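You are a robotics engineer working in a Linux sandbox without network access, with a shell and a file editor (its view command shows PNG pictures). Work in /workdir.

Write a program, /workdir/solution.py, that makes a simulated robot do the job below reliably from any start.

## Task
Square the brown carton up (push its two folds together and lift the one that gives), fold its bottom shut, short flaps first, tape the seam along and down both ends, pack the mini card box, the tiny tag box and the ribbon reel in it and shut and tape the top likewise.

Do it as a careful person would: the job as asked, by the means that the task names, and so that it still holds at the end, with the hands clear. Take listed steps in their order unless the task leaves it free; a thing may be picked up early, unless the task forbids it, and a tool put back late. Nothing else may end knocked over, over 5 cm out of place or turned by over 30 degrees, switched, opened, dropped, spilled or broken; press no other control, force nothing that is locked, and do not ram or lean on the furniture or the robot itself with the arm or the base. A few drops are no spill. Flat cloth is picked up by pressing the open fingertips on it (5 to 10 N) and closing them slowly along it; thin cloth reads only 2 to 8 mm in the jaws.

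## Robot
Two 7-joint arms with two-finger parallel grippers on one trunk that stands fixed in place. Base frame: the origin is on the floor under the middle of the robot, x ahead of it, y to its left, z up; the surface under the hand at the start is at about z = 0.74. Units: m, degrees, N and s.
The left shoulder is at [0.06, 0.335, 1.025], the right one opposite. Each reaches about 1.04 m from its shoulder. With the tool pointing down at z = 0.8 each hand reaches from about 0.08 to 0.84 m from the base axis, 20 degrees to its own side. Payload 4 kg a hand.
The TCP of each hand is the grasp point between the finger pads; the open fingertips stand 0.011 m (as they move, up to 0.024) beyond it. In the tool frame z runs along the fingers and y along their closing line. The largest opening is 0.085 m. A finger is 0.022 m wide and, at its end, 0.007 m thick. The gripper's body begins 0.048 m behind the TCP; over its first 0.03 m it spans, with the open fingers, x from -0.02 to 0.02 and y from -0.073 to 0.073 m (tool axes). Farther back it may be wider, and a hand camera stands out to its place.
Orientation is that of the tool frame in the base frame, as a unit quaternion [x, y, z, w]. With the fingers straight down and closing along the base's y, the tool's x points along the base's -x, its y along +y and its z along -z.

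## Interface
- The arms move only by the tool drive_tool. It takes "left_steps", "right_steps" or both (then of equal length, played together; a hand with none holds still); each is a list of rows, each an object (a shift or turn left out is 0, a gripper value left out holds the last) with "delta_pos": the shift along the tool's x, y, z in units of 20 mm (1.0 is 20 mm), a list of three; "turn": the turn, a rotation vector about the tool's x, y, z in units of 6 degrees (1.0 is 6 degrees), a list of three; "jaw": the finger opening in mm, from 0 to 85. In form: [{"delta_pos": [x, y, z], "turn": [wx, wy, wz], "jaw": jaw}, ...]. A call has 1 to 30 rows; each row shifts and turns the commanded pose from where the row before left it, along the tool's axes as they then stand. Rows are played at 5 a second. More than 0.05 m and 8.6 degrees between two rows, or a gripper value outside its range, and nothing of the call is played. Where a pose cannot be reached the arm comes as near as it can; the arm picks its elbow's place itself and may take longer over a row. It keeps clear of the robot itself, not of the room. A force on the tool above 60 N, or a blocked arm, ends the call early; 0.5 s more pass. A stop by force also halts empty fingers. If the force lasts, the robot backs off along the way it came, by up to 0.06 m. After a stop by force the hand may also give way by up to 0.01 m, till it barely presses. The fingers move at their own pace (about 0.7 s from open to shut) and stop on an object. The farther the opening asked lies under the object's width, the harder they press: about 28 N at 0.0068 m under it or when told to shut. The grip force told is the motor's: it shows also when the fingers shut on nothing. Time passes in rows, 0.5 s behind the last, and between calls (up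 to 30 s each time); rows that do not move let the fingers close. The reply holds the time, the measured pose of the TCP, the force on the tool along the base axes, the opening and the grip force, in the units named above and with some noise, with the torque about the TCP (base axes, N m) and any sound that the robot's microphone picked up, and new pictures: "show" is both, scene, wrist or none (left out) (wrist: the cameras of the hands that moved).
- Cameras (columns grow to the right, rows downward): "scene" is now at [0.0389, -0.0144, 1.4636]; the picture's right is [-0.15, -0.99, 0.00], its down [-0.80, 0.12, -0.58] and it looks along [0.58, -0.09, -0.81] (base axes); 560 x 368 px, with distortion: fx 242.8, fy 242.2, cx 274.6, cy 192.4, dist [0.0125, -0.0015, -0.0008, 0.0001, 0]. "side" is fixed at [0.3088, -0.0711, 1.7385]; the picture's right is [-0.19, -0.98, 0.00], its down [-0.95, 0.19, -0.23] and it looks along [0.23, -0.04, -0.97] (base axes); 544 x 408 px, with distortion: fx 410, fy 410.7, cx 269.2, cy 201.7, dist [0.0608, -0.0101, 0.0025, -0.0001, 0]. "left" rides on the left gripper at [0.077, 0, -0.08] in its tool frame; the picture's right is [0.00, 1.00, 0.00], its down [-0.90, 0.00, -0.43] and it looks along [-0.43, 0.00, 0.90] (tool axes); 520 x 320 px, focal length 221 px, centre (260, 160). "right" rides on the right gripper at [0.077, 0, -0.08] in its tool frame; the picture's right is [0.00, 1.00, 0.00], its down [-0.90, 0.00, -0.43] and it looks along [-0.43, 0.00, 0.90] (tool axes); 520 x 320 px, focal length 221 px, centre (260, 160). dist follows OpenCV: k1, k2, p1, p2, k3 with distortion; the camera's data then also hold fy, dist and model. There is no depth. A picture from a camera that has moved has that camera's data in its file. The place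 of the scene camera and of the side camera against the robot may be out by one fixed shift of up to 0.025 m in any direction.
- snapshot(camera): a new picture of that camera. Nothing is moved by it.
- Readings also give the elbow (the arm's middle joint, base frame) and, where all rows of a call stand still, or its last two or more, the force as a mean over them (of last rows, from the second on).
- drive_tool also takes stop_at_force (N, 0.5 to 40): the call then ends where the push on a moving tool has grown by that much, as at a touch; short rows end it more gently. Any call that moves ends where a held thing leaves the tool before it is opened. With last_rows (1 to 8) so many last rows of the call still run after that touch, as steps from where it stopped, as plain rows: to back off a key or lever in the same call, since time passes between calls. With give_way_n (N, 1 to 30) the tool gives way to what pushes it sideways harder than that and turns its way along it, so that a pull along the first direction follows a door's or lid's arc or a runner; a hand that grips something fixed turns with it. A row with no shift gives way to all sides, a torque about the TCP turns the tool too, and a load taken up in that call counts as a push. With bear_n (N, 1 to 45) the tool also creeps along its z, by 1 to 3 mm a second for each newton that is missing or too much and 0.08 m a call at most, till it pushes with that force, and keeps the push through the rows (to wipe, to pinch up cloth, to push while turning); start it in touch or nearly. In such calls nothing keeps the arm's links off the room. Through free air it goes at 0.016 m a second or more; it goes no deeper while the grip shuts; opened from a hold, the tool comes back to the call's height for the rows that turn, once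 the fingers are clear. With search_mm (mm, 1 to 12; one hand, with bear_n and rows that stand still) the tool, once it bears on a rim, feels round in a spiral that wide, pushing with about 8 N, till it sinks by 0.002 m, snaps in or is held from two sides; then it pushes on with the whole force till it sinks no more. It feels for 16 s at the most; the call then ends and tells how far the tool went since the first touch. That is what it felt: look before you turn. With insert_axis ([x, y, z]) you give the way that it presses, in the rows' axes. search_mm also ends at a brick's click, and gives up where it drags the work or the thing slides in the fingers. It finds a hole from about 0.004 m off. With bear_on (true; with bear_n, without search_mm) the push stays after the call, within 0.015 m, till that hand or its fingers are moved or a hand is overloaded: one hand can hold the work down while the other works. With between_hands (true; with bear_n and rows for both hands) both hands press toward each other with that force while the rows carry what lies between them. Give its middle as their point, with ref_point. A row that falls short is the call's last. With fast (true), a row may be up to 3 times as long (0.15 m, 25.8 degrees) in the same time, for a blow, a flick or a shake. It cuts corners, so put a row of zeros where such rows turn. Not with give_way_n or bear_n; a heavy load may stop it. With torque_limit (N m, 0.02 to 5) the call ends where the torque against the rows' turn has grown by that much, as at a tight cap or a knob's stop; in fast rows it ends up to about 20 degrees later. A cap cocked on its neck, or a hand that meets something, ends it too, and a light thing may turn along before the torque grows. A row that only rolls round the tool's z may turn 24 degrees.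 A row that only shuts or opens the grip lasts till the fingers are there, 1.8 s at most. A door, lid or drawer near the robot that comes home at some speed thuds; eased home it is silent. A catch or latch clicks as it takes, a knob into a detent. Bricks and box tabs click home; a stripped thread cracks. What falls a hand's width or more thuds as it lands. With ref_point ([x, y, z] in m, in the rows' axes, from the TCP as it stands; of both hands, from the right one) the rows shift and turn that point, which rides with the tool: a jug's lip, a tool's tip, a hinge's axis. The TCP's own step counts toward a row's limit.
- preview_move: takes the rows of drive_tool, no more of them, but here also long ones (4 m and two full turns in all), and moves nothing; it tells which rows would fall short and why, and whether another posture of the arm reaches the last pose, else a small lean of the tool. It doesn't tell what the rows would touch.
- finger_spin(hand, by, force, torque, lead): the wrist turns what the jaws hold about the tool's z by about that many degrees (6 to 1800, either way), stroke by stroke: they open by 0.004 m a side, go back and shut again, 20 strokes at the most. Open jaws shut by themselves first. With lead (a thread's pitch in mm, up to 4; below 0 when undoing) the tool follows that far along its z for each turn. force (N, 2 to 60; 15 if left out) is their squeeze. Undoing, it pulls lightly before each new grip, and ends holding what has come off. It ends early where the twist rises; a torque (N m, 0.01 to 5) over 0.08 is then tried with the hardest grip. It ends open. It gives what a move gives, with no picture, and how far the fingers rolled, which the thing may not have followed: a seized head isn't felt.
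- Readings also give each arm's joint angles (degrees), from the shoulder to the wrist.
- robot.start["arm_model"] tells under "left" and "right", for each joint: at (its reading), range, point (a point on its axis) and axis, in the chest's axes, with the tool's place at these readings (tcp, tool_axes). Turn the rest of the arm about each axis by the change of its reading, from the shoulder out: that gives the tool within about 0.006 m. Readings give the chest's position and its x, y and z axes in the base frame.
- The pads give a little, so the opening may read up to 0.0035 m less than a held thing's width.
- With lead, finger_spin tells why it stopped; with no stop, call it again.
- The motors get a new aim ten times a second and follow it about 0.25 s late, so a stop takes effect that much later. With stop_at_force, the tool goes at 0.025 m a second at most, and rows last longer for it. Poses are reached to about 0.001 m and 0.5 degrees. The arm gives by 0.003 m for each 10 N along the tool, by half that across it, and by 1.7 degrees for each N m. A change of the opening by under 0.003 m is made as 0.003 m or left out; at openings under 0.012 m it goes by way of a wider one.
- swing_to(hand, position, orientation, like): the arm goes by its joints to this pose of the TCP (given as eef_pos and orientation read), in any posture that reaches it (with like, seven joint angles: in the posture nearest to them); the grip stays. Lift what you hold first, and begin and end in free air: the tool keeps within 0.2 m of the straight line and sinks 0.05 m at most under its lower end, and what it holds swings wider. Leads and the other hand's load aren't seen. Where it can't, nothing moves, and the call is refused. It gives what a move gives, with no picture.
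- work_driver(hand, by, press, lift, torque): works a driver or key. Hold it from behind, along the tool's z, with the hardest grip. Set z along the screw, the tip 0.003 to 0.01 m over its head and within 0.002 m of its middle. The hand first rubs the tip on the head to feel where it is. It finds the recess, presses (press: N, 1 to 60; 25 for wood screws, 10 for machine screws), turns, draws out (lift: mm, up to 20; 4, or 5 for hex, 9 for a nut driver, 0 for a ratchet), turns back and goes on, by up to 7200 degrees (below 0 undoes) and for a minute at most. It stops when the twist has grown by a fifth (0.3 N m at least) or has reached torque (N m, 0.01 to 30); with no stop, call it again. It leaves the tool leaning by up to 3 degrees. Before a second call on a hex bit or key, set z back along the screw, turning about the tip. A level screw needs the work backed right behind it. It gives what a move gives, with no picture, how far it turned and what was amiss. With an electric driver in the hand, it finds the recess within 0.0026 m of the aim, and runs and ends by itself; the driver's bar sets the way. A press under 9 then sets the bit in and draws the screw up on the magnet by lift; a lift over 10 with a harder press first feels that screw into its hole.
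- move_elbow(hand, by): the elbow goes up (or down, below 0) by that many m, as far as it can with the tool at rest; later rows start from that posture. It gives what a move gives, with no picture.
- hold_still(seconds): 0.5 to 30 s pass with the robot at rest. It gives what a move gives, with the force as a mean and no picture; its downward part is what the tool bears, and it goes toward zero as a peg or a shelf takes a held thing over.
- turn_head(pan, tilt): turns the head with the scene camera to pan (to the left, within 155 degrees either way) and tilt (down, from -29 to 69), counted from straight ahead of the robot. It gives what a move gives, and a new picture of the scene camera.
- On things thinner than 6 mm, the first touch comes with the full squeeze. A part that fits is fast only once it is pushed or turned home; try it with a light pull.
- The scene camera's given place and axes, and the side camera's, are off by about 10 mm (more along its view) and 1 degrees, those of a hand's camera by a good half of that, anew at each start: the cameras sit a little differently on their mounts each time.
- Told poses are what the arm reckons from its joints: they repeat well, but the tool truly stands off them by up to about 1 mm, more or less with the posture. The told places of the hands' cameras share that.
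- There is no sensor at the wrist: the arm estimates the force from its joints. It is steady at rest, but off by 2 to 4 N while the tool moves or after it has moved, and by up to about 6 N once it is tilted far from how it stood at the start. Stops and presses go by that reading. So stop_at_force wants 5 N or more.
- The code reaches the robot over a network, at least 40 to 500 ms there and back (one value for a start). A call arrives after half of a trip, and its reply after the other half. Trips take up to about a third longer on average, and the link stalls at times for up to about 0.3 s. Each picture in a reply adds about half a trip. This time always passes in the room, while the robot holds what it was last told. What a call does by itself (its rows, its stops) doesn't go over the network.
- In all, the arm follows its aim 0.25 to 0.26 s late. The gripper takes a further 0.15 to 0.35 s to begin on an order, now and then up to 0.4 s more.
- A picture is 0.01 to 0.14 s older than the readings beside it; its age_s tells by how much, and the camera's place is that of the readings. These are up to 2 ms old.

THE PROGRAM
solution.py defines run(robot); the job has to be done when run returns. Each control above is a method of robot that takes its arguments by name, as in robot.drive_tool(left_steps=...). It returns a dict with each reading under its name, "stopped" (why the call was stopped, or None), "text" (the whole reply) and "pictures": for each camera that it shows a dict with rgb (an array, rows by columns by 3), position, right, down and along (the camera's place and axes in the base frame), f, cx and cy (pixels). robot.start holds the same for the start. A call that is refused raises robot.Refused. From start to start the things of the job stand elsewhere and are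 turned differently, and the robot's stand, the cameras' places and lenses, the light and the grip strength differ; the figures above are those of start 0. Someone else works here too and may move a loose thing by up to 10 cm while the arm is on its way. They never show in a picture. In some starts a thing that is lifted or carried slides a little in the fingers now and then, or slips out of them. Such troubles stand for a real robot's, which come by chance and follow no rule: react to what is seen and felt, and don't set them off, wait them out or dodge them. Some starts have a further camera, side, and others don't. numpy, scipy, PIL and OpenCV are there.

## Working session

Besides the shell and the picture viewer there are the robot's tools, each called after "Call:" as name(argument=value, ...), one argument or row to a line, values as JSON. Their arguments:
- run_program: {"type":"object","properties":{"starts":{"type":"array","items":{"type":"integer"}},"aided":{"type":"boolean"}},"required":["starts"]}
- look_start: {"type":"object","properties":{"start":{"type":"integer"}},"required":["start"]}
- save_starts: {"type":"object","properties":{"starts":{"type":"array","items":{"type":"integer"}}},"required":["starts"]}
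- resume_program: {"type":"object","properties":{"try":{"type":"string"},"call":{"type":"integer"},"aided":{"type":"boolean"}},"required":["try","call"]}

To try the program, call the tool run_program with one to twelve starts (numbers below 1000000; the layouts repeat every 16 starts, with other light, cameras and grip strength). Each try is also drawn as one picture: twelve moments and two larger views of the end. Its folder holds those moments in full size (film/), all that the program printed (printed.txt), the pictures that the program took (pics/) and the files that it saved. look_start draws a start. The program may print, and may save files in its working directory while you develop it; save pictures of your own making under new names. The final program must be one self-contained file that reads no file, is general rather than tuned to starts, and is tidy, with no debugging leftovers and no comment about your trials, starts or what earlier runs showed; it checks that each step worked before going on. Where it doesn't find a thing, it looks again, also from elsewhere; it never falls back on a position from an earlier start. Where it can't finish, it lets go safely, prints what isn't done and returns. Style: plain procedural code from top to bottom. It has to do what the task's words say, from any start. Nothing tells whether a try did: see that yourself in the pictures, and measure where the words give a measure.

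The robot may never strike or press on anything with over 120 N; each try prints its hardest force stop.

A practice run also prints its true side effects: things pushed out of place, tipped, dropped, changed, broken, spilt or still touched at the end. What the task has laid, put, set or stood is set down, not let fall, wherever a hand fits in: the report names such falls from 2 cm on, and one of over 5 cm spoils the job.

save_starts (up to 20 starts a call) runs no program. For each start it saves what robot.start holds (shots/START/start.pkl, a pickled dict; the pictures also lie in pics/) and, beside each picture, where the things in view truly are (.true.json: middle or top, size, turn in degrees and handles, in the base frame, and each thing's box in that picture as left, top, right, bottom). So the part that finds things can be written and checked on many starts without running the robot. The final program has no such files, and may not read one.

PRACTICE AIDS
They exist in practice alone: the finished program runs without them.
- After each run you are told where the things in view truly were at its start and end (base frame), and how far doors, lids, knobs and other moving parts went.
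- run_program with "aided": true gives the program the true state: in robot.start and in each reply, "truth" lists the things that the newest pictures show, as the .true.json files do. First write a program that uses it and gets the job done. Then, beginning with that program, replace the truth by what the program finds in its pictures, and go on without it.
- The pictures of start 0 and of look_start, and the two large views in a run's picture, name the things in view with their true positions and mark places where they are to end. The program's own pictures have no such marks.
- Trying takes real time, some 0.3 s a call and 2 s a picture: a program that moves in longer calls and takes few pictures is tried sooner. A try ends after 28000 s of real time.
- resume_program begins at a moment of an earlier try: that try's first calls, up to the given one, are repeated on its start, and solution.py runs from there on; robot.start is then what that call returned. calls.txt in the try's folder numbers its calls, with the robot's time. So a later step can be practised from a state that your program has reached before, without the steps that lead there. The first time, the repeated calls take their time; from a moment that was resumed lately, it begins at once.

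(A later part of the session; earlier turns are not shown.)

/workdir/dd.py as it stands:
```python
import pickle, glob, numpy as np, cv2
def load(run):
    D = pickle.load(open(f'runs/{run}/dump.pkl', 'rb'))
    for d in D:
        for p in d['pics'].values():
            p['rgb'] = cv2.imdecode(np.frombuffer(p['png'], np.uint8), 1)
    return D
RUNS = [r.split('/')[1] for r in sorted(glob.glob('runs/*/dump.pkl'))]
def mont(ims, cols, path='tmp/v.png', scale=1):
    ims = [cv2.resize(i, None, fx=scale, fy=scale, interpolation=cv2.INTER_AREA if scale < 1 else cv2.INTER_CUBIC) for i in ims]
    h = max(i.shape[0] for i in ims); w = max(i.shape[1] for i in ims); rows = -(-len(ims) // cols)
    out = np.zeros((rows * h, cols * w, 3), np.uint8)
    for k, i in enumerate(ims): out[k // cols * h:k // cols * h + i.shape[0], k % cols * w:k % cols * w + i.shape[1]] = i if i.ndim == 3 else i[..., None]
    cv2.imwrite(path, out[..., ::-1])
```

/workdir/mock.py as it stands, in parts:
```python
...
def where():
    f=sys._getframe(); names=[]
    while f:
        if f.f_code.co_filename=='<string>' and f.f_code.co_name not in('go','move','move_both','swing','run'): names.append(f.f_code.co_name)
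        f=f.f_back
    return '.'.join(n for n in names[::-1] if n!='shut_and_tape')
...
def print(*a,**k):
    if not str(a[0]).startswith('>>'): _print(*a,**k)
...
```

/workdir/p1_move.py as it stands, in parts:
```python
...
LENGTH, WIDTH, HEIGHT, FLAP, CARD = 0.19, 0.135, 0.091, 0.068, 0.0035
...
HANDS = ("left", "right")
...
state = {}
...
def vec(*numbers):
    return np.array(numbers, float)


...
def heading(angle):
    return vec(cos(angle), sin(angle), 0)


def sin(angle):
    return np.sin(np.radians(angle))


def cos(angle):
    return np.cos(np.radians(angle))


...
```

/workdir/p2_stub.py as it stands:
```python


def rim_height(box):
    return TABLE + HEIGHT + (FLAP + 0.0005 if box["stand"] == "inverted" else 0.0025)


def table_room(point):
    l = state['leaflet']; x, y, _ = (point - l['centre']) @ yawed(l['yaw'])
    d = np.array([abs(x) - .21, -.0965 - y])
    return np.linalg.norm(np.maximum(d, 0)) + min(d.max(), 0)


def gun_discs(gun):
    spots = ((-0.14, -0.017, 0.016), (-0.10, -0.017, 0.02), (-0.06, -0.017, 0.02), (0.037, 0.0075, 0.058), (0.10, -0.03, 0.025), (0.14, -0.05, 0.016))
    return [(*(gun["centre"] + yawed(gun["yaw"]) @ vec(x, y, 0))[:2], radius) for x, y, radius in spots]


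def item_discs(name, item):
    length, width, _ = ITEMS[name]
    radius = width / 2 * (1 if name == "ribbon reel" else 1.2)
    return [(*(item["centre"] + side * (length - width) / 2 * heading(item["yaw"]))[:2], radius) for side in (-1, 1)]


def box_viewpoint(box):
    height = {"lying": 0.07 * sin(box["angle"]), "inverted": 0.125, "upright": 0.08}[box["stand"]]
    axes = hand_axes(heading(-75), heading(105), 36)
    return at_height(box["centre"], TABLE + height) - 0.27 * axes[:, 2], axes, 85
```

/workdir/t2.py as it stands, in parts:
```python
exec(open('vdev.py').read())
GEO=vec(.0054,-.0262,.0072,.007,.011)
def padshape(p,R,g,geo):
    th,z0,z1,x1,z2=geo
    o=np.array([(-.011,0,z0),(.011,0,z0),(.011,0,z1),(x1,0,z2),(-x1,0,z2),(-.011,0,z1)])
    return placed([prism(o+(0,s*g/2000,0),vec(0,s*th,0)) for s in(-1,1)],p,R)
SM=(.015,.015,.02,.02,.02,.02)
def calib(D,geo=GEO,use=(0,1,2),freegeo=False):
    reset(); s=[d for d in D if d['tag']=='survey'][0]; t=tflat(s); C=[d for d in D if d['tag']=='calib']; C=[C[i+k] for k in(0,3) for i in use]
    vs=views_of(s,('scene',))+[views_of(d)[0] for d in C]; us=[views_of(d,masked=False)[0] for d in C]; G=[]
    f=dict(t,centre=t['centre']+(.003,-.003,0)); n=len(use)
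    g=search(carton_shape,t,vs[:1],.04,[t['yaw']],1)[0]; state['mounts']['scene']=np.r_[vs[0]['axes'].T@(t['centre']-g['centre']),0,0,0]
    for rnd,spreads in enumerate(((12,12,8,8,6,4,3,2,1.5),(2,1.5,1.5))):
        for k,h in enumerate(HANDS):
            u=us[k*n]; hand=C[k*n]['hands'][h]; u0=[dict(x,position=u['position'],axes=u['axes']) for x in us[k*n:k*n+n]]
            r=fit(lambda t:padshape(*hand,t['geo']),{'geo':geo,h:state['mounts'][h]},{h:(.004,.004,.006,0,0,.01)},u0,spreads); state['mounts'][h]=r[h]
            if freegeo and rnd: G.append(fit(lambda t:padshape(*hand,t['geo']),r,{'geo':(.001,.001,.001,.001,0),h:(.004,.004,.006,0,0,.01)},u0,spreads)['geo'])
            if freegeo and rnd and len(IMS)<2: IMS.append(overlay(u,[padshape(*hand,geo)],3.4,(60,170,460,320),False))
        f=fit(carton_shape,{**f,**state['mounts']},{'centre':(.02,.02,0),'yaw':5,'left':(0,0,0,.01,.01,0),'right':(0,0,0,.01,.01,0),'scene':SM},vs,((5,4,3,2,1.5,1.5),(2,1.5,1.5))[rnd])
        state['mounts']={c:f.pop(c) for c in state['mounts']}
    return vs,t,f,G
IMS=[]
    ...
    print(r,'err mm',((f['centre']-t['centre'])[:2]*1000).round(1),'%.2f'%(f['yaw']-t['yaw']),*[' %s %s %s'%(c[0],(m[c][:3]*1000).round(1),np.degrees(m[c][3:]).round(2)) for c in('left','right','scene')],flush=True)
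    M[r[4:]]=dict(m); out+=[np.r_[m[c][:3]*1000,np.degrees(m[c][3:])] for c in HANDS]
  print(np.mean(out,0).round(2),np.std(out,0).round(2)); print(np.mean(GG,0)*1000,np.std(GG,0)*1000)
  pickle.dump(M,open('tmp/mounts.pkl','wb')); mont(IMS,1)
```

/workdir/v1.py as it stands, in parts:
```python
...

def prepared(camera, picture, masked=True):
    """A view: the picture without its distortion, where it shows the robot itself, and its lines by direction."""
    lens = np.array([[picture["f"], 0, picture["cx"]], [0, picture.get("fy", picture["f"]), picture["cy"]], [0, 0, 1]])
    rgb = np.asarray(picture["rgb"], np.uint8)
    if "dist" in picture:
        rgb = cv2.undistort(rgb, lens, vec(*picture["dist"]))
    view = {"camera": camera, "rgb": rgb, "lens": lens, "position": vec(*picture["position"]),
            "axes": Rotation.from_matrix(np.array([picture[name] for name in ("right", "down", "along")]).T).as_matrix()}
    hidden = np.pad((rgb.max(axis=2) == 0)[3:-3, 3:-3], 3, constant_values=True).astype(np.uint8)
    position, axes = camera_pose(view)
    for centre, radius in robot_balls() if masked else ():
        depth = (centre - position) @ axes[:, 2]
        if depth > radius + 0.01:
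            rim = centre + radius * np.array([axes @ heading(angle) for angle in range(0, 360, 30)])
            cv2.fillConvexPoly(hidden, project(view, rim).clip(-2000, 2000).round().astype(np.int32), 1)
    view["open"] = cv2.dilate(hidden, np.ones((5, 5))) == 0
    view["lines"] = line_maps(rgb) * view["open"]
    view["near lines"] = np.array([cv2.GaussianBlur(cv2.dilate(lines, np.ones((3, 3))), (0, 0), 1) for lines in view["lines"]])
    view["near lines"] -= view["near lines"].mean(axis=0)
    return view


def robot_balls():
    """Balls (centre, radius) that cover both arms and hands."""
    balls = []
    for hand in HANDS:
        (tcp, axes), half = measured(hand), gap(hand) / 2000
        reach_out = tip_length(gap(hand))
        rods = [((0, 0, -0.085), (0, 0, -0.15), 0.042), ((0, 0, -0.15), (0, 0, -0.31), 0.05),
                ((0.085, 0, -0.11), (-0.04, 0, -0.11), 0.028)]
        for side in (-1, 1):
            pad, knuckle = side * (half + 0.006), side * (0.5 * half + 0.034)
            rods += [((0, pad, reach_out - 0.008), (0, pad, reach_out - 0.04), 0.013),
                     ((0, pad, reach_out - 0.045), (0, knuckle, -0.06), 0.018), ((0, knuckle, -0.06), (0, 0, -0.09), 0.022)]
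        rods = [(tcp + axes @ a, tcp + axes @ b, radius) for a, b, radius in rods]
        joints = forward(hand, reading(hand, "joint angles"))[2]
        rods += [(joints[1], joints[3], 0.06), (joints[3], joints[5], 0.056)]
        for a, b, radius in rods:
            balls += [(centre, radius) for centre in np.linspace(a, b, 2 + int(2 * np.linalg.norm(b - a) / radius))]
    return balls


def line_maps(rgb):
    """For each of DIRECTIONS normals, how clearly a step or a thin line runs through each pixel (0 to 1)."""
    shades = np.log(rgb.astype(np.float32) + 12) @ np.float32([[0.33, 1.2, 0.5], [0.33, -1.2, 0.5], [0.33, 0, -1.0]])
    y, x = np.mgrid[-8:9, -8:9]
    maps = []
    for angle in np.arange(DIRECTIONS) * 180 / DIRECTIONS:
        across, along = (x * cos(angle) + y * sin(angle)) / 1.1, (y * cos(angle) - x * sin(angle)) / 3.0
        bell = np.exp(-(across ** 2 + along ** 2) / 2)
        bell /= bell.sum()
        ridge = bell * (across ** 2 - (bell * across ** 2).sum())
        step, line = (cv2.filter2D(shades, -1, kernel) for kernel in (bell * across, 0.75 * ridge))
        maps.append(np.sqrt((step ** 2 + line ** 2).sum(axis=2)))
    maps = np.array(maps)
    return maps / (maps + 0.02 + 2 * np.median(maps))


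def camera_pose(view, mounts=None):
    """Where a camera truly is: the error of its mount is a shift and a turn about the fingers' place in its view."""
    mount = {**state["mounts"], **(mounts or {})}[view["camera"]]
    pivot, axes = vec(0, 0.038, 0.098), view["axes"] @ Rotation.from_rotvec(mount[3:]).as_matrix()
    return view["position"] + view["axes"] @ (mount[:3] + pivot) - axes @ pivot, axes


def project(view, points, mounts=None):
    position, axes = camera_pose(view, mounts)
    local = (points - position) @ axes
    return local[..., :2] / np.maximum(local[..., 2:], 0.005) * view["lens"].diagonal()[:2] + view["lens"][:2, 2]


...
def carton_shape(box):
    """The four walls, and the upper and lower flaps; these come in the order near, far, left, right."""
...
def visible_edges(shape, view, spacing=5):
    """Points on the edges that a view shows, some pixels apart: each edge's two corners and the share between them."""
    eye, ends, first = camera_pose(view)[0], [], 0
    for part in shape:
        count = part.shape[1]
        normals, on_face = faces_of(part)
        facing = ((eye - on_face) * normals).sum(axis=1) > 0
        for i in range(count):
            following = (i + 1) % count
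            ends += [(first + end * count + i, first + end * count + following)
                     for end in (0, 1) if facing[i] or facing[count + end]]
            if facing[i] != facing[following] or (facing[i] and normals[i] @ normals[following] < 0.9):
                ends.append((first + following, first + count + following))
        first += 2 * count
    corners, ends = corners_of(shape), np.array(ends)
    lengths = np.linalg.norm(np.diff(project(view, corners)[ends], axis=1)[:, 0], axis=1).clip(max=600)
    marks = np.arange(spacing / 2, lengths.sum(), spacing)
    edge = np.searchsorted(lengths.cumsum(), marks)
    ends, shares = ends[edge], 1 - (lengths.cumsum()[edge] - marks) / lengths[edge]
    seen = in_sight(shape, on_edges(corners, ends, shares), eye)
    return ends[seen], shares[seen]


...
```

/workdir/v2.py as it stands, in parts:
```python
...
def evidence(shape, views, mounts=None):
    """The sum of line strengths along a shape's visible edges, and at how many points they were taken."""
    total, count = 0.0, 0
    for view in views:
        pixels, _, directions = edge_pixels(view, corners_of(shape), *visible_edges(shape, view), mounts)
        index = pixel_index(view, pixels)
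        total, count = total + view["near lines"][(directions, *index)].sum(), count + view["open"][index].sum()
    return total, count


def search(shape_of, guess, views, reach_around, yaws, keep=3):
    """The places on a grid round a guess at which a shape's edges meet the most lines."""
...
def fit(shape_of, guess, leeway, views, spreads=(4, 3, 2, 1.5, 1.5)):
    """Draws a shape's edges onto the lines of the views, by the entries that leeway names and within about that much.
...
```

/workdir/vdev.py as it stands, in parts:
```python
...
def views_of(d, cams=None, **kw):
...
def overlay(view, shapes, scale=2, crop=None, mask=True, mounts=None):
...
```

View /workdir/tmp/v.png

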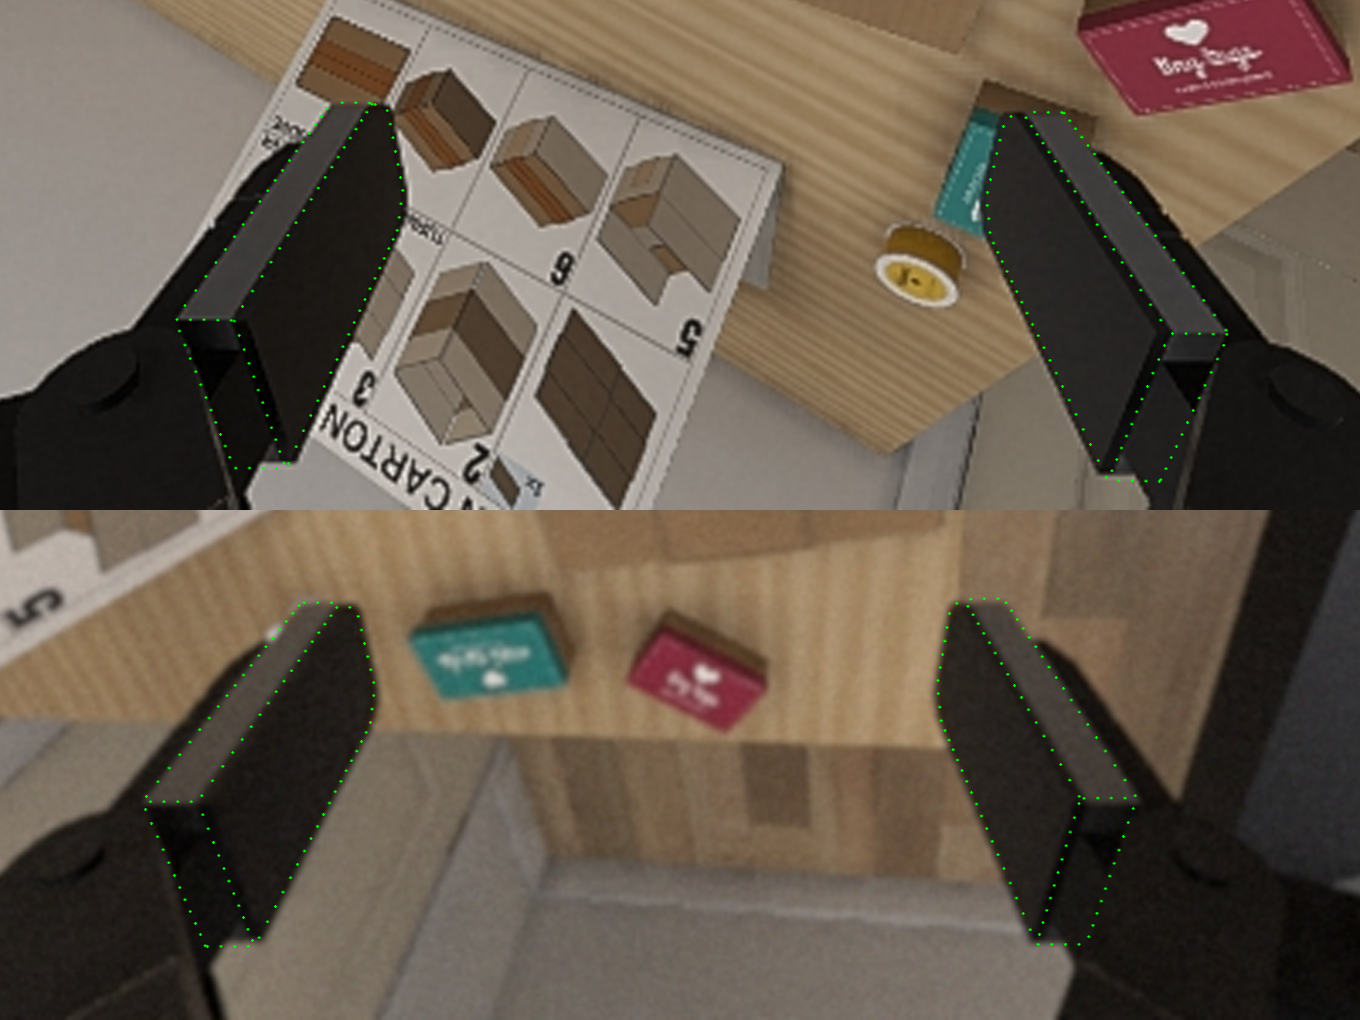

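```bash
cd /workdir; python3 - <<'E'
s=open('t2.py').read()
a=s.index("    for rnd,spreads in"); b=s.index("    return vs,t,f,G")
s=s[:a]+'''    def carton(f,lee,spreads):
        f=fit(carton_shape,{**f,**state['mounts']},{'centre':(.02,.02,0),'yaw':5,'left':lee,'right':lee,'scene':SM},vs,spreads)
        state['mounts']={c:f.pop(c) for c in state['mounts']}; return f
    f=carton(f,(.002,.002,.003,.002,.002,0),(6,5,4,3,2,1.5)); FIRST.append((dict(state['mounts']),f))
    for rnd in (0,1):
        for k,h in enumerate(HANDS):
            u=us[k*n]; hand=C[k*n]['hands'][h]; u0=[dict(x,position=u['position'],axes=u['axes']) for x in us[k*n:k*n+n]]
            r=fit(lambda t:padshape(*hand,t['geo']),{'geo':geo,h:state['mounts'][h]},{h:(.002,.002,.002,0,0,.002)},u0,((6,5,4,3,2,1.5),(2,1.5))[rnd]); state['mounts'][h]=r[h]
            if freegeo and rnd: G.append(fit(lambda t:padshape(*hand,t['geo']),r,{'geo':(.001,.001,.001,.001,0),h:(.004,.004,.006,0,0,.01)},u0,(2,1.5,1.5))['geo'])
        f=carton(f,(0,0,0,.005,.005,0),(2,1.5,1.5))
'''+s[b:]
s=s.replace('IMS=[]','IMS=[]; FIRST=[]').replace("; mont(IMS,1)","; print('first-final',np.mean(DD,0).round(2),np.std(DD,0).round(2))").replace('GG=[]','GG=[]; DD=[]').replace("    M[r[4:]]=dict(m);","    DD+=[(FIRST[-1][0][c]-m[c])*((1000,)*3+(57.3,)*3) for c in HANDS]; M[r[4:]]=dict(m);")
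s=s.replace('GEO=vec(.0054,-.0262,.0072,.007,.011)','GEO=vec(.0056,-.0264,.0063,.007,.011)')
open('t2.py','w').write(s)
E
python3 t2.py
```

```text
030_start0 err mm [ 0.8 -0.8] -0.16  l [-1.6  3.2  8.3] [-0.01 -0.09 -0.73]  r [4.3 5.9 4.2] [ 0.17 -0.36  0.37]  s [  2.5 -30.5  26.3] [-0.    0.32  0.16]
030_start10 err mm [-0.2 -0.7] 0.17  l [2.  6.1 0.7] [0.63 0.14 0.52]  r [-0.7 -1.2  5.3] [0.24 0.61 0.21]  s [ 9.9  8.2 10.2] [-0.06  0.56  0.81]
030_start12 err mm [-0.7  0.3] -0.37  l [-2.   1.  10.2] [ 0.45  0.24 -0.42]  r [-7.   1.6  6.8] [-0.08  0.37  0.02]  s [11.3 14.  29.2] [ 0.07 -0.42 -0.02]
038_start101 err mm [-1.   1.3] 0.29  l [-5.  -1.9 -7.6] [1.16 0.01 0.01]  r [-6.8 -3.3 -2.3] [ 0.08  0.79 -0.58]  s [21.4 -6.2 -2.1] [-1.92  0.74  0.09]
038_start102 err mm [-0.2  0.2] 0.06  l [ 2.5  0.3 -5.4] [0.21 1.24 0.06]  r [ 0.  -3.3  1.1] [0.03 0.32 0.07]  s [  3.3 -21.7  35.8] [-1.37  0.6  -1.19]
038_start103 err mm [2.  0.1] 0.35  l [-0.2 -1.5  7. ] [-0.21  0.23  0.07]  r [-1.5  4.4  9.3] [-0.24  0.32 -0.58]  s [-15.6 -26.4  15.4] [-1.44  1.42 -0.36]
038_start104 err mm [0.6 0.7] -0.12  l [ 2.9  0.3 13.2] [ 0.08  0.4  -0.23]  r [ 2.3  1.6 -0.1] [ 0.1   0.38 -0.04]  s [-21.8 -32.   44.3] [-3.61  0.58 -0.16]
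038_start105 err mm [0.4 0.3] 0.63  l [-1.3 -3.6 -5.9] [ 0.53 -0.04  0.01]  r [ 0.1 -0.8  5.2] [0.06 0.29 0.03]  s [-34.   24.7  19.2] [ 0.33  0.6  -1.69]
038_start110 err mm [ 0.9 -0.4] -0.04  l [-3.8  8.9  3. ] [-0.36  0.5  -0.05]  r [-0.4  2.1 -3.1] [-0.   -0.5   0.22]  s [-4.7 12.6 18.4] [ 0.92 -0.1  -0.18]
038_start115 err mm [-0.6 -0.6] -0.24  l [ 4.8  2.7 -0.5] [-0.05  0.33  0.49]  r [ 5.3  0.5 15.6] [ 0.04 -0.17 -0.46]  s [-1.6  8.2 13.4] [0.78 1.22 0.52]
043_start106 err mm [ 0.5 -0.2] 0.39  l [-4.  -0.4  0.2] [ 0.39  0.3  -0.31]  r [-0.8  1.8 13.2] [0.02 0.1  0.05]  s [ -0.7 -13.4   4.9] [-0.64  0.48  1.43]
[-0.49  1.11  3.56  0.15  0.25 -0.06] [3.38 3.16 6.35 0.32 0.37 0.33]
[  5.5312 -26.9585   6.0462   7.3533  11.    ] [0.1872 0.6219 0.239  0.2558 0.    ]
first-final [ 0.72 -1.55  1.13 -0.21 -0.18  0.06] [1.4  1.27 0.98 0.23 0.25 0.33]
```

```bash
cd /workdir; cat > v3.py <<'E'


# ---------------------------------------------------------------- finding the carton

def best_of(shape_of, things, views):
    return max(things, key=lambda thing: evidence(shape_of(thing), views)[0])


def locate_box(guess, views, reach_around=0.112, turn=36):
    """The carton as the views show it, near a guess; its support tells how well they bear that out."""
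    leeway = {"centre": (0.005, 0.005, 0), "yaw": 3, "angle": 0.1 if guess["angle"] < 8 else 2}
    if guess["stand"] != "lying":
        leeway["flaps"] = 3
    starts = [guess] + search(carton_shape, guess, views, reach_around, guess["yaw"] + np.arange(-turn, turn + 1, 4))
    box = best_of(carton_shape, [fit(carton_shape, start, leeway, views, (4, 3, 2)) for start in starts], views)
    for flap in range(4 * ("flaps" in leeway)):
        others = [{**box, "flaps": np.where(np.arange(4) == flap, angle, box["flaps"])} for angle in range(-45, 106, 5)]
        box = best_of(carton_shape, [box] + others, views)
    box = fit(carton_shape, box, leeway, views, (3, 2, 1.5, 1.5))
    total, count = evidence(carton_shape(box), views)
    return {**box, "support": total / (count + 30)}
E
cat >> vdev.py <<'E'
def tflaps(d,b):
    key='bottom flap' if b['stand']=='inverted' else 'top flap'; F=[t for n,t in d['truth'].items() if key in n]
    out=[]
    for a,r in((0,.095),(180,.095),(-90,.0675),(90,.0675)):
        p=b['centre']+r*heading(b['yaw']+a); t=min(F,key=lambda t:np.linalg.norm((t['pivot']-p)[:2]))
        out.append(t['now'])
    return np.array(out)
def start_of(r): return r[4:]
MOUNTS=pickle.load(open('tmp/mounts.pkl','rb'))
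def use(r): state['mounts']={**state['mounts'],**MOUNTS[r[4:]]}
def clean(b): return {k:b[k] for k in('stand','centre','yaw','angle','flaps') if k in b}
E
cat > t3.py <<'E'
exec(open('vdev.py').read())
from multiprocessing import Pool
cv2.setNumThreads(1)
def one(a):
    r,k=a; global _D
    if _D[0]!=r: _D=(r,load(r))
    d=_D[1][k]; use(r); vs=views_of(d); t=clean(d['true']); g=clean(d['expect']); rng=np.random.default_rng(k)
    if 'flaps' not in g and g['stand']!='lying': g['flaps']=(0,0,0,0)
    if 'angle' not in g: g['angle']=t['angle']
    if t['stand']!='lying': t['flaps']=tflaps(d,t)
    g['centre']=t['centre']+heading(rng.uniform(0,360))*rng.uniform(0,.1)*MOVE; g['yaw']=t['yaw']+rng.uniform(-20,20)*MOVE
    t0=time.time(); f=locate_box(g,vs); e=evidence(carton_shape(t),vs)
    s='%s %2d %-8s %s %-18s e %s yaw %.1f ang %.1f sup %.2f (true %.2f n%d) %.1fs'%(r,k,t['stand'],'STAY' if d['stay'] else '    ',d.get('where','')[-24:].split(':')[0].replace('.find_box',''),((f['centre']-t['centre'])[:2]*1000).round(1),f['yaw']-t['yaw'],f['angle']-t['angle'],f['support'],e[0]/(e[1]+30),e[1],time.time()-t0)
    if 'flaps' in t: s+=' fl %s d %s'%(t['flaps'].round().astype(int),(f['flaps']-t['flaps']).round().astype(int))
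    return s
_D=(None,None); MOVE=float(sys.argv[1])
jobs=[(r,k) for r in sys.argv[2:] for k,d in enumerate(load(r)) if d['tag']=='box']
for s in Pool(2).imap(one,jobs): print(s,flush=True)
E
OMP_NUM_THREADS=1 OPENBLAS_NUM_THREADS=1 python3 t3.py 0 043_start106
```

```text
043_start106  7 lying         .survey            e [-0.6  0.1] yaw 0.6 ang 0.2 sup 0.16 (true 0.16 n664) 1.4s
043_start106  8 lying         .                  e [-3.6 -0.4] yaw -0.1 ang 0.2 sup 0.15 (true 0.16 n692) 2.7s
043_start106  9 lying         .                  e [-1.1 -0. ] yaw 0.6 ang 0.6 sup 0.14 (true 0.14 n687) 1.6s
043_start106 10 inverted      .                  e [0.2 0.1] yaw -0.6 ang -0.7 sup 0.12 (true 0.11 n937) 3.1s fl [0 0 0 0] d [-2  2 -1  0]
043_start106 11 inverted      .                  e [-1.2 -2. ] yaw -0.1 ang -0.2 sup 0.10 (true 0.10 n952) 3.4s fl [0 0 0 0] d [0 0 1 0]
043_start106 12 inverted      .                  e [-0.4 -2.4] yaw 0.1 ang -0.1 sup 0.10 (true 0.10 n951) 3.1s fl [0 0 0 0] d [ 0 -3  1  0]
043_start106 13 inverted      .                  e [-1.2 -2. ] yaw -0.1 ang -0.1 sup 0.10 (true 0.10 n946) 3.0s fl [0 0 0 0] d [0 0 1 0]
043_start106 14 inverted      .                  e [-1.  -2.3] yaw -0.7 ang -0.2 sup 0.10 (true 0.10 n950) 3.3s fl [0 0 0 0] d [ 0 -1  1  0]
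043_start106 15 inverted      .                  e [-0.8  0.1] yaw 0.3 ang -0.1 sup 0.12 (true 0.11 n789) 4.3s fl [85 86 -2 -1] d [ 0 -1  2 -2]
043_start106 16 inverted      .                  e [-1.2 -0.5] yaw 0.1 ang -0.3 sup 0.12 (true 0.12 n617) 2.4s fl [88 88 52 53] d [-119  -75   26   31]
043_start106 18 inverted      .                  e [-1.5 -0.6] yaw 0.4 ang -0.4 sup 0.11 (true 0.12 n616) 2.9s fl [88 88 52 53] d [-95 -76  27 -19]
043_start106 19 inverted STAY .lay_tape          e [-18.1 -10.1] yaw 0.1 ang -0.2 sup 0.16 (true 0.16 n436) 5.6s fl [90 90 90 90] d [ -52 -136   -3  -14]
043_start106 23 inverted      .                  e [-1.5  0.4] yaw -0.2 ang 1.1 sup 0.12 (true 0.11 n666) 3.1s fl [90 90 90 90] d [ -4 -80 -12 -27]
043_start106 24 upright       .                  e [-1.6 -1.7] yaw -0.0 ang -0.1 sup 0.11 (true 0.11 n824) 2.9s fl [0 0 0 1] d [ 1 -2  1 -1]
043_start106 25 upright       .                  e [-2.1 -1.9] yaw -0.5 ang 0.0 sup 0.13 (true 0.13 n856) 3.6s fl [  0   0 -22 -26] d [ 0 -2  0 -2]
043_start106 28 upright  STAY .pack              e [-1.6 -1.9] yaw -0.5 ang 0.2 sup 0.12 (true 0.10 n1138) 3.8s fl [  0   0 -22 -26] d [  1 -11   1   0]
043_start106 29 upright       .                  e [-2.2 -2.5] yaw -0.8 ang 0.6 sup 0.13 (true 0.12 n857) 3.2s fl [  0   0 -22 -26] d [ 1 -2  0 -1]
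043_start106 32 upright  STAY .pack              e [-2.8 -0.9] yaw -0.5 ang -0.0 sup 0.11 (true 0.10 n1143) 4.1s fl [  0   0 -22 -26] d [ 1  0  4 -1]
043_start106 33 upright       .                  e [-2.  -2.6] yaw -0.8 ang 0.7 sup 0.12 (true 0.11 n854) 4.6s fl [  0   0 -22 -26] d [ 1 -2  0 -1]
043_start106 36 upright  STAY .pack              e [-2.  -1.2] yaw -0.6 ang 0.6 sup 0.11 (true 0.10 n938) 4.8s fl [  0   0 -22 -26] d [ 1 -1  0 -2]
```

```bash
cd /workdir; python3 - <<'E'
exec(open('vdev.py').read())
r='043_start106'; D=load(r); use(r); ims=[]
for k in (16,19,8):
    d=D[k]; v=views_of(d)[1]; t=clean(d['true'])
    if k!=8: t['flaps']=tflaps(d,t)
    ims+=[overlay(v,[carton_shape(t)],1.35,None,False),cv2.resize((v['lines'].max(0)*255).astype(np.uint8),None,fx=1.35,fy=1.35)]
mont(ims,2)
E
```

```text
(no output)
```

View /workdir/tmp/v.png

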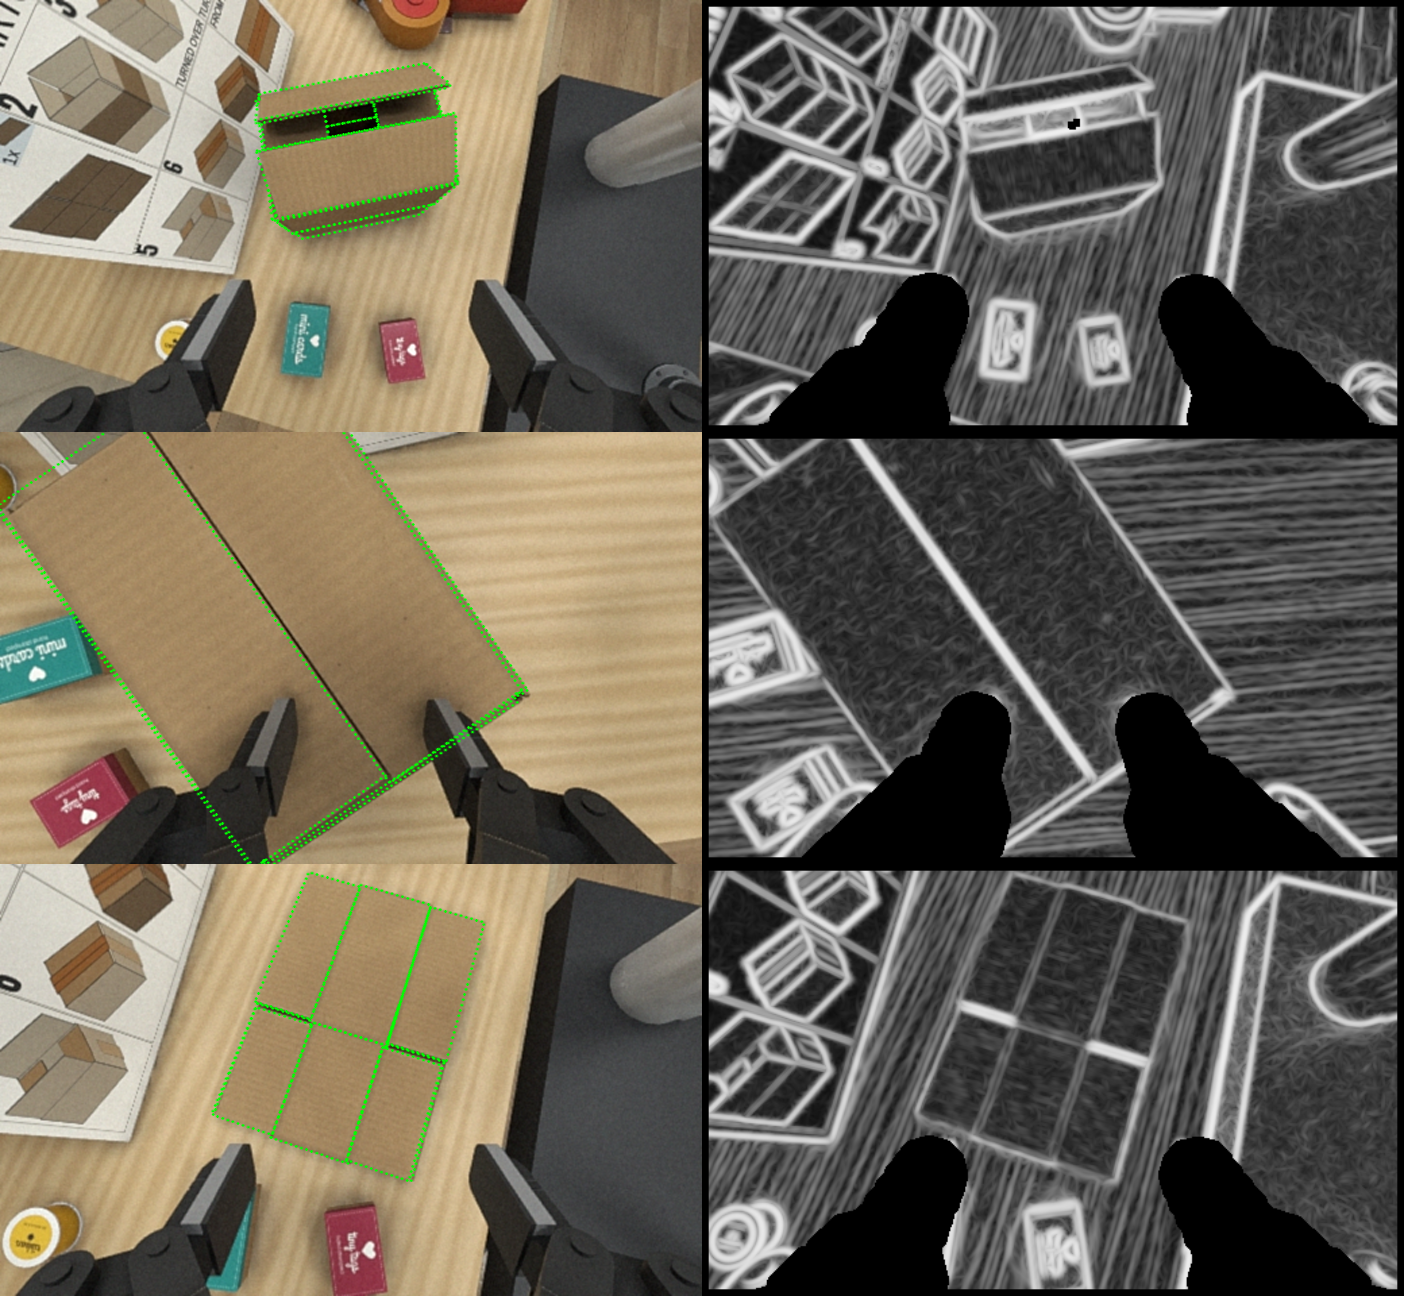

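```bash
cd /workdir; python3 - <<'E'
s=open('v1.py').read()
a=s.index("def prepared("); b=s.index("def robot_balls")
s=s[:a]+'''def prepared(camera, picture, masked=True):
    """A view: the picture without its distortion, where the robot doesn't hide it, and its lines by direction."""
    lens = np.array([[picture["f"], 0, picture["cx"]], [0, picture.get("fy", picture["f"]), picture["cy"]], [0, 0, 1]])
    rgb = np.asarray(picture["rgb"], np.uint8)
    maps = cv2.initUndistortRectifyMap(lens, vec(*picture.get("dist", (0,) * 5)), None, lens, rgb.shape[1::-1], cv2.CV_32F)
    view = {"camera": camera, "rgb": cv2.remap(rgb, *maps, cv2.INTER_CUBIC, borderMode=cv2.BORDER_REPLICATE),
            "lens": lens, "position": vec(*picture["position"]),
            "axes": Rotation.from_matrix(np.array([picture[name] for name in ("right", "down", "along")]).T).as_matrix()}
    hidden = np.pad(np.zeros(rgb.shape[:2], np.uint8)[2:-2, 2:-2], 2, constant_values=1)
    position, axes = camera_pose(view)
    for centre, radius in robot_balls() if masked else ():
        if (centre - position) @ axes[:, 2] > radius + 0.01:
            rim = centre + radius * np.array([axes @ heading(angle) for angle in range(0, 360, 30)])
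            cv2.fillConvexPoly(hidden, project(view, rim).clip(-2000, 2000).round().astype(np.int32), 1)
    view["open"] = cv2.dilate(hidden, np.ones((3, 3))) == 0
    view["lines"], view["crests"] = (maps * view["open"] for maps in line_maps(view["rgb"]))
    return view


'''+s[b:]
a=s.index("def line_maps("); b=s.index("def camera_pose")
s=s[:a]+'''def line_maps(rgb):
    """For each of DIRECTIONS normals: how clearly a step or a thin line runs through each pixel (0 to 1), and how
    much better than by chance an edge laid there meets the crest of one."""
    shades = np.log(rgb.astype(np.float32) + 12) @ np.float32([[0.33, 1.2, 0.5], [0.33, -1.2, 0.5], [0.33, 0, -1.0]])
    y, x = np.mgrid[-8:9, -8:9]
    energies, peaks = [], []
    for angle in np.arange(DIRECTIONS) * 180 / DIRECTIONS:
        across, along = (x * cos(angle) + y * sin(angle)) / 1.1, (y * cos(angle) - x * sin(angle)) / 3.0
        bell = np.exp(-(across ** 2 + along ** 2) / 2)
        bell /= bell.sum()
        ridge = bell * (across ** 2 - (bell * across ** 2).sum())
        step, line = (cv2.filter2D(shades, -1, kernel) for kernel in (bell * across, 0.75 * ridge))
        energies.append(np.sqrt((step ** 2 + line ** 2).sum(axis=2)))
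        peaks.append(energies[-1] >= cv2.dilate(energies[-1], np.uint8((abs(across) < 2.1) & (abs(along) < 0.19))))
    energies = np.array(energies)
    lines = energies / (energies + 0.02 + 2 * np.median(energies))
    crests = [cv2.GaussianBlur(cv2.dilate(crest, np.ones((3, 3))), (0, 0), 1)
              for crest in lines * peaks * (energies > 0.75 * energies.max(axis=0))]
    return lines, np.array([crest - cv2.GaussianBlur(crest, (0, 0), 8) for crest in crests])


'''+s[b:]
open('v1.py','w').write(s)
s=open('v2.py').read().replace('near lines','crests')
s=s.replace('''    return total, count
''','''    return total, count
''')
open('v2.py','w').write(s)
s=open('v3.py').read()
s=s.replace('''    return max(things, key=lambda thing: evidence(shape_of(thing), views)[0])''','''    """The thing whose edges the views bear out best; an edge where they show none counts against it."""
    return max(things, key=lambda thing: np.dot(evidence(shape_of(thing), views), (1, -0.1)))''')
s=s.replace("    for flap in range(4 * (\"flaps\" in leeway)):","    for flap in (2, 3, 0, 1) if \"flaps\" in leeway else ():\n        if flap < 2 and max(box['flaps'][2:]) > 25:\n            break")
open('v3.py','w').write(s)
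E
export OMP_NUM_THREADS=1 OPENBLAS_NUM_THREADS=1; python3 t3.py 1 043_start106 043_start101 | cut -c5-
```

```text
start106  7 lying         .survey            e [-0.7  0.1] yaw 0.6 ang 0.2 sup 0.25 (true 0.25 n668) 2.1s
start106  8 lying         .                  e [-3.6 -0.4] yaw -0.1 ang 0.2 sup 0.25 (true 0.23 n695) 1.5s
start106  9 lying         .                  e [-1.1 -0.1] yaw 0.5 ang 0.6 sup 0.23 (true 0.23 n692) 2.1s
start106 10 inverted      .                  e [0.1 0.1] yaw -0.6 ang -0.7 sup 0.21 (true 0.20 n943) 3.1s fl [0 0 0 0] d [-1  2 -1  0]
start106 11 inverted      .                  e [-1.2 -2. ] yaw -0.1 ang -0.2 sup 0.21 (true 0.19 n957) 4.4s fl [0 0 0 0] d [0 0 1 0]
start106 12 inverted      .                  e [-0.5 -2.5] yaw 0.1 ang -0.1 sup 0.21 (true 0.17 n953) 4.5s fl [0 0 0 0] d [ 1 -3  1  0]
start106 13 inverted      .                  e [-1.1 -2. ] yaw -0.2 ang -0.0 sup 0.21 (true 0.18 n950) 2.9s fl [0 0 0 0] d [0 0 1 0]
start106 14 inverted      .                  e [-1.  -2.4] yaw -0.6 ang -0.1 sup 0.21 (true 0.17 n954) 4.5s fl [0 0 0 0] d [ 0 -1  1  0]
start106 15 inverted      .                  e [-0.7  0.1] yaw 0.3 ang -0.0 sup 0.27 (true 0.26 n790) 2.5s fl [85 86 -2 -1] d [ 0 -1  3 -2]
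start106 16 inverted      .                  e [-0.2 -0.9] yaw 0.2 ang -0.2 sup 0.32 (true 0.30 n622) 2.2s fl [88 88 52 53] d [-1  0 -3  1]
start106 18 inverted      .                  e [-0.3 -0.7] yaw 0.2 ang -0.1 sup 0.30 (true 0.29 n625) 1.8s fl [88 88 52 53] d [-2 -1 -3  1]
start106 19 inverted STAY .lay_tape          e [-2. -2.] yaw 0.0 ang 1.0 sup 0.35 (true 0.17 n446) 2.8s fl [90 90 90 90] d [  8   0  -3 -13]
start106 23 inverted      .                  e [-1.  -0.2] yaw -0.3 ang 0.3 sup 0.24 (true 0.21 n667) 1.8s fl [90 90 90 90] d [ -8  -6 -15 -26]
start106 24 upright       .                  e [-1.5 -1.7] yaw -0.0 ang -0.2 sup 0.26 (true 0.23 n826) 2.7s fl [0 0 0 1] d [ 1 -2  1 -1]
start106 25 upright       .                  e [-2.1 -1.9] yaw -0.5 ang 0.0 sup 0.29 (true 0.24 n860) 2.9s fl [  0   0 -22 -26] d [ 1 -2  0 -2]
start106 28 upright  STAY .pack              e [-1.7 -1.8] yaw -0.6 ang 0.2 sup 0.24 (true 0.17 n1148) 5.1s fl [  0   0 -22 -26] d [-2 -3  2 -1]
start106 29 upright       .                  e [-2.3 -2.6] yaw -0.7 ang 0.6 sup 0.26 (true 0.21 n862) 2.8s fl [  0   0 -22 -26] d [ 1 -2  0 -1]
start106 32 upright  STAY .pack              e [-2.8 -1. ] yaw -0.4 ang -0.1 sup 0.24 (true 0.16 n1152) 3.9s fl [  0   0 -22 -26] d [ 1  0  4 -1]
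start106 33 upright       .                  e [-2.1 -2.6] yaw -0.8 ang 0.7 sup 0.27 (true 0.20 n859) 3.8s fl [  0   0 -22 -26] d [ 1 -2  0 -1]
start106 36 upright  STAY .pack              e [-2.  -1.2] yaw -0.6 ang 0.6 sup 0.21 (true 0.18 n949) 4.2s fl [  0   0 -22 -26] d [ 1  0  0 -2]
start101  7 lying         .survey            e [-1.8 -0.7] yaw 0.2 ang 0.3 sup 0.25 (true 0.25 n652) 2.0s
start101  8 lying         .                  e [-2.3 -0.6] yaw -0.3 ang 0.3 sup 0.25 (true 0.24 n677) 1.9s
start101  9 lying         .                  e [ 0.8 -1. ] yaw 0.4 ang 0.8 sup 0.21 (true 0.20 n666) 2.2s
start101 10 inverted      .                  e [ 0.1 -0.4] yaw -0.1 ang -0.3 sup 0.19 (true 0.18 n920) 3.3s fl [0 0 0 0] d [-1  0 10 -1]
start101 11 inverted      .                  e [ 1.8 -2.8] yaw 0.3 ang -0.0 sup 0.21 (true 0.15 n901) 2.6s fl [0 0 0 0] d [-1 -1 -1  0]
start101 12 inverted      .                  e [ 0.1 -3.6] yaw 0.4 ang 0.1 sup 0.20 (true 0.14 n891) 2.8s fl [0 0 0 0] d [ 0 -2 -1  0]
start101 13 inverted      .                  e [ 1.1 -3.1] yaw 0.8 ang -0.1 sup 0.20 (true 0.14 n891) 2.9s fl [0 0 0 0] d [ 0 -2 -1  0]
start101 14 inverted      .                  e [ 1.3 -2.5] yaw -0.0 ang 0.1 sup 0.21 (true 0.16 n893) 2.9s fl [0 0 0 0] d [-1 -1  0  0]
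start101 15 inverted      .                  e [ 0.1 -0.1] yaw 0.5 ang -0.3 sup 0.28 (true 0.26 n748) 3.0s fl [87 84 -2 -1] d [-1 -2  1 -3]
start101 16 inverted      .                  e [ 0.8 -0.8] yaw 0.7 ang 0.2 sup 0.29 (true 0.27 n589) 2.4s fl [88 88 52 53] d [-4  0 -2  1]
start101 18 inverted      .                  e [ 0.6 -0.9] yaw 0.8 ang 0.2 sup 0.29 (true 0.27 n589) 1.7s fl [88 88 52 53] d [-4  1 -2  1]
start101 19 inverted STAY .lay_tape          e [-1.4 -0.2] yaw 0.5 ang 2.1 sup 0.33 (true 0.22 n476) 2.7s fl [90 90 90 90] d [  6  -2  -1 -13]
start101 23 inverted      .                  e [ 0.9 -1.6] yaw 0.2 ang 0.4 sup 0.24 (true 0.20 n618) 1.8s fl [90 90 90 90] d [ -9  -9 -21 -26]
start101 24 upright       .                  e [-0.6 -2.9] yaw 0.3 ang -0.4 sup 0.26 (true 0.21 n779) 3.6s fl [0 0 0 1] d [ 0 -1 -1  0]
start101 25 upright       .                  e [ 0.3 -1.8] yaw 0.3 ang -0.2 sup 0.30 (true 0.24 n839) 2.6s fl [  0   0 -22 -26] d [ 0 -2 -1 -2]
start101 28 upright  STAY .pack              e [ 0.3 -0.5] yaw 0.1 ang 0.1 sup 0.23 (true 0.22 n1104) 4.4s fl [  0   0 -22 -26] d [ 1 -1  1 -1]
start101 29 upright       .                  e [-0.2 -2.4] yaw 0.3 ang 0.0 sup 0.27 (true 0.22 n840) 3.6s fl [  0   0 -22 -26] d [ 0 -2 -1 -2]
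start101 32 upright  STAY .pack              e [-1.   0.4] yaw 0.4 ang -0.0 sup 0.23 (true 0.19 n1101) 5.8s fl [  0   0 -22 -26] d [ 0  1  6 -2]
start101 33 upright       .                  e [ 0.1 -2.2] yaw 0.2 ang 0.3 sup 0.26 (true 0.21 n841) 4.2s fl [  0   0 -22 -26] d [ 0 -2 -1 -2]
start101 36 upright  STAY .pack              e [-0.6 -0.3] yaw 0.3 ang 0.5 sup 0.22 (true 0.21 n895) 4.9s fl [  0   0 -22 -26] d [ 1 -1  0 -1]
start101 37 upright       .                  e [-0.2 -2. ] yaw 0.3 ang 0.3 sup 0.26 (true 0.21 n838) 5.6s fl [  0   0 -22 -26] d [ 0 -2 -1 -2]
start101 38 upright       .                  e [ 0.  -1.5] yaw -0.1 ang -0.2 sup 0.32 (true 0.27 n695) 2.3s fl [ 75  79 -22 -26] d [ 0  1 -1 -3]
```

```bash
cd /workdir; python3 - <<'E'
s=open('v1.py').read()
old=s[s.index("        for i in range(count):\n            following"):s.index("        first += 2 * count")]
new='''        thick = np.linalg.norm(part[1, 0] - part[0, 0]) > 1.1 * CARD
        for i in range(count):
            following = (i + 1) % count
            edges = ((i, following, count), (count + i, count + following, count + 1), (following, count + following, following))
            ends += [(first + a, first + b) for a, b, face in edges
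                     if facing[i] != facing[face] or (thick and facing[i] and normals[i] @ normals[face] < 0.9)]
'''
s=s.replace(old,new)
s=s.replace('''each edge's two corners and the share between them."""''','''each edge's two corners and the share between them.

    Of a sheet of card only the outline counts.
    """''')
open('v1.py','w').write(s)
E
export OMP_NUM_THREADS=1 OPENBLAS_NUM_THREADS=1; python3 t2.py | cut -c1-50; python3 t3.py 1 043_start106 043_start101 | cut -c10-  | sed 's/  */ /g' | awk 'NR%2==0'
```

```text
030_start0 err mm [ 0.6 -0.9] -0.21  l [-1.6  3.2 
030_start10 err mm [ 0.2 -0.9] 0.15  l [2.  6.1 0.
030_start12 err mm [-0.2  0.4] -0.21  l [-2.   0.9
038_start101 err mm [-0.5  1.2] 0.41  l [-5.  -1.9
038_start102 err mm [ 0.1 -0.6] 0.13  l [ 2.5  0.3
038_start103 err mm [2.5 0.1] 0.54  l [-0.2 -1.5  
038_start104 err mm [0.8 0.7] -0.04  l [ 2.9  0.3 
038_start105 err mm [0.5 0.1] 0.61  l [-1.3 -3.6 -
038_start110 err mm [ 0.9 -0.9] -0.07  l [-3.9  9.
038_start115 err mm [ 0.3 -0.7] -0.14  l [ 4.7  2.
043_start106 err mm [ 0.4 -0.3] 0.37  l [-4.  -0.4
[-0.49  1.1   3.58  0.17  0.25 -0.06] [3.38 3.17 6
[  5.5191 -26.9778   6.0422   7.3329  11.    ] [0.
first-final [ 0.83 -1.83  0.91 -0.25 -0.2   0.06] 
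106 8 lying . e [-3.3 -0.8] yaw -0.0 ang 0.3 sup 0.25 (true 0.23 n491) 1.2s
106 10 inverted . e [-0.4 -0.6] yaw -0.1 ang -0.6 sup 0.27 (true 0.25 n572) 2.6s fl [0 0 0 0] d [1 0 0 1]
106 12 inverted . e [-0.2 -2.3] yaw 0.2 ang -0.3 sup 0.27 (true 0.23 n577) 2.5s fl [0 0 0 0] d [ 1 0 -1 2]
106 14 inverted . e [-0.7 -2.3] yaw -0.5 ang -0.2 sup 0.28 (true 0.22 n576) 2.2s fl [0 0 0 0] d [ 1 0 -1 1]
106 16 inverted . e [-0.4 -0.4] yaw 0.2 ang -0.3 sup 0.33 (true 0.33 n395) 1.4s fl [88 88 52 53] d [-2 -2 -2 -1]
106 19 inverted STAY .lay_tape e [-69.9 39.8] yaw 0.1 ang 0.2 sup 0.14 (true 0.18 n412) 2.2s fl [90 90 90 90] d [ 0 -4 9 1]
106 24 upright . e [-1. -1.9] yaw 0.1 ang -0.4 sup 0.31 (true 0.27 n547) 2.2s fl [0 0 0 1] d [ 2 0 -1 1]
106 28 upright STAY .pack e [-1.2 -2.4] yaw -0.5 ang 0.2 sup 0.28 (true 0.19 n781) 3.2s fl [ 0 0 -22 -26] d [ 1 -2 -2 1]
106 32 upright STAY .pack e [-2.6 -1.3] yaw -0.4 ang -0.2 sup 0.29 (true 0.17 n782) 3.5s fl [ 0 0 -22 -26] d [ 2 1 -1 0]
106 36 upright STAY .pack e [-1.7 -1.8] yaw -0.4 ang 0.1 sup 0.28 (true 0.20 n624) 2.5s fl [ 0 0 -22 -26] d [1 1 0 0]
101 8 lying . e [-1.9 -1. ] yaw -0.3 ang 0.3 sup 0.26 (true 0.25 n493) 1.2s
101 10 inverted . e [ 0.2 -1. ] yaw 0.1 ang -0.4 sup 0.26 (true 0.25 n557) 2.1s fl [0 0 0 0] d [ 1 -1 0 1]
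101 12 inverted . e [ 0.6 -3.3] yaw 0.3 ang 0.2 sup 0.28 (true 0.22 n543) 3.3s fl [0 0 0 0] d [ 1 1 -2 2]
101 14 inverted . e [ 1.8 -2.6] yaw 0.1 ang 0.4 sup 0.29 (true 0.24 n542) 2.3s fl [0 0 0 0] d [ 0 1 -2 2]
101 16 inverted . e [ 0.4 -0.4] yaw 0.7 ang 0.1 sup 0.33 (true 0.31 n383) 1.3s fl [88 88 52 53] d [-4 -2 -2 -1]
101 19 inverted STAY .lay_tape e [-1. -0.4] yaw 0.5 ang 2.3 sup 0.32 (true 0.24 n430) 2.0s fl [90 90 90 90] d [ 4 -1 -1 -8]
101 24 upright . e [-0.3 -3.1] yaw 0.3 ang -0.2 sup 0.33 (true 0.26 n512) 2.0s fl [0 0 0 1] d [ 1 0 -2 2]
101 28 upright STAY .pack e [ 0.6 -0.7] yaw 0.1 ang 0.2 sup 0.29 (true 0.26 n755) 5.9s fl [ 0 0 -22 -26] d [1 1 1 1]
101 32 upright STAY .pack e [-1.1 -0.2] yaw 0.4 ang -0.1 sup 0.29 (true 0.22 n755) 2.9s fl [ 0 0 -22 -26] d [1 1 1 1]
101 36 upright STAY .pack e [-0.7 -0.7] yaw 0.3 ang 0.4 sup 0.28 (true 0.25 n597) 3.9s fl [ 0 0 -22 -26] d [1 1 0 1]
101 38 upright . e [ 0. -1.6] yaw -0.2 ang -0.1 sup 0.36 (true 0.29 n472) 1.7s fl [ 75 79 -22 -26] d [-1 0 1 -1]
```

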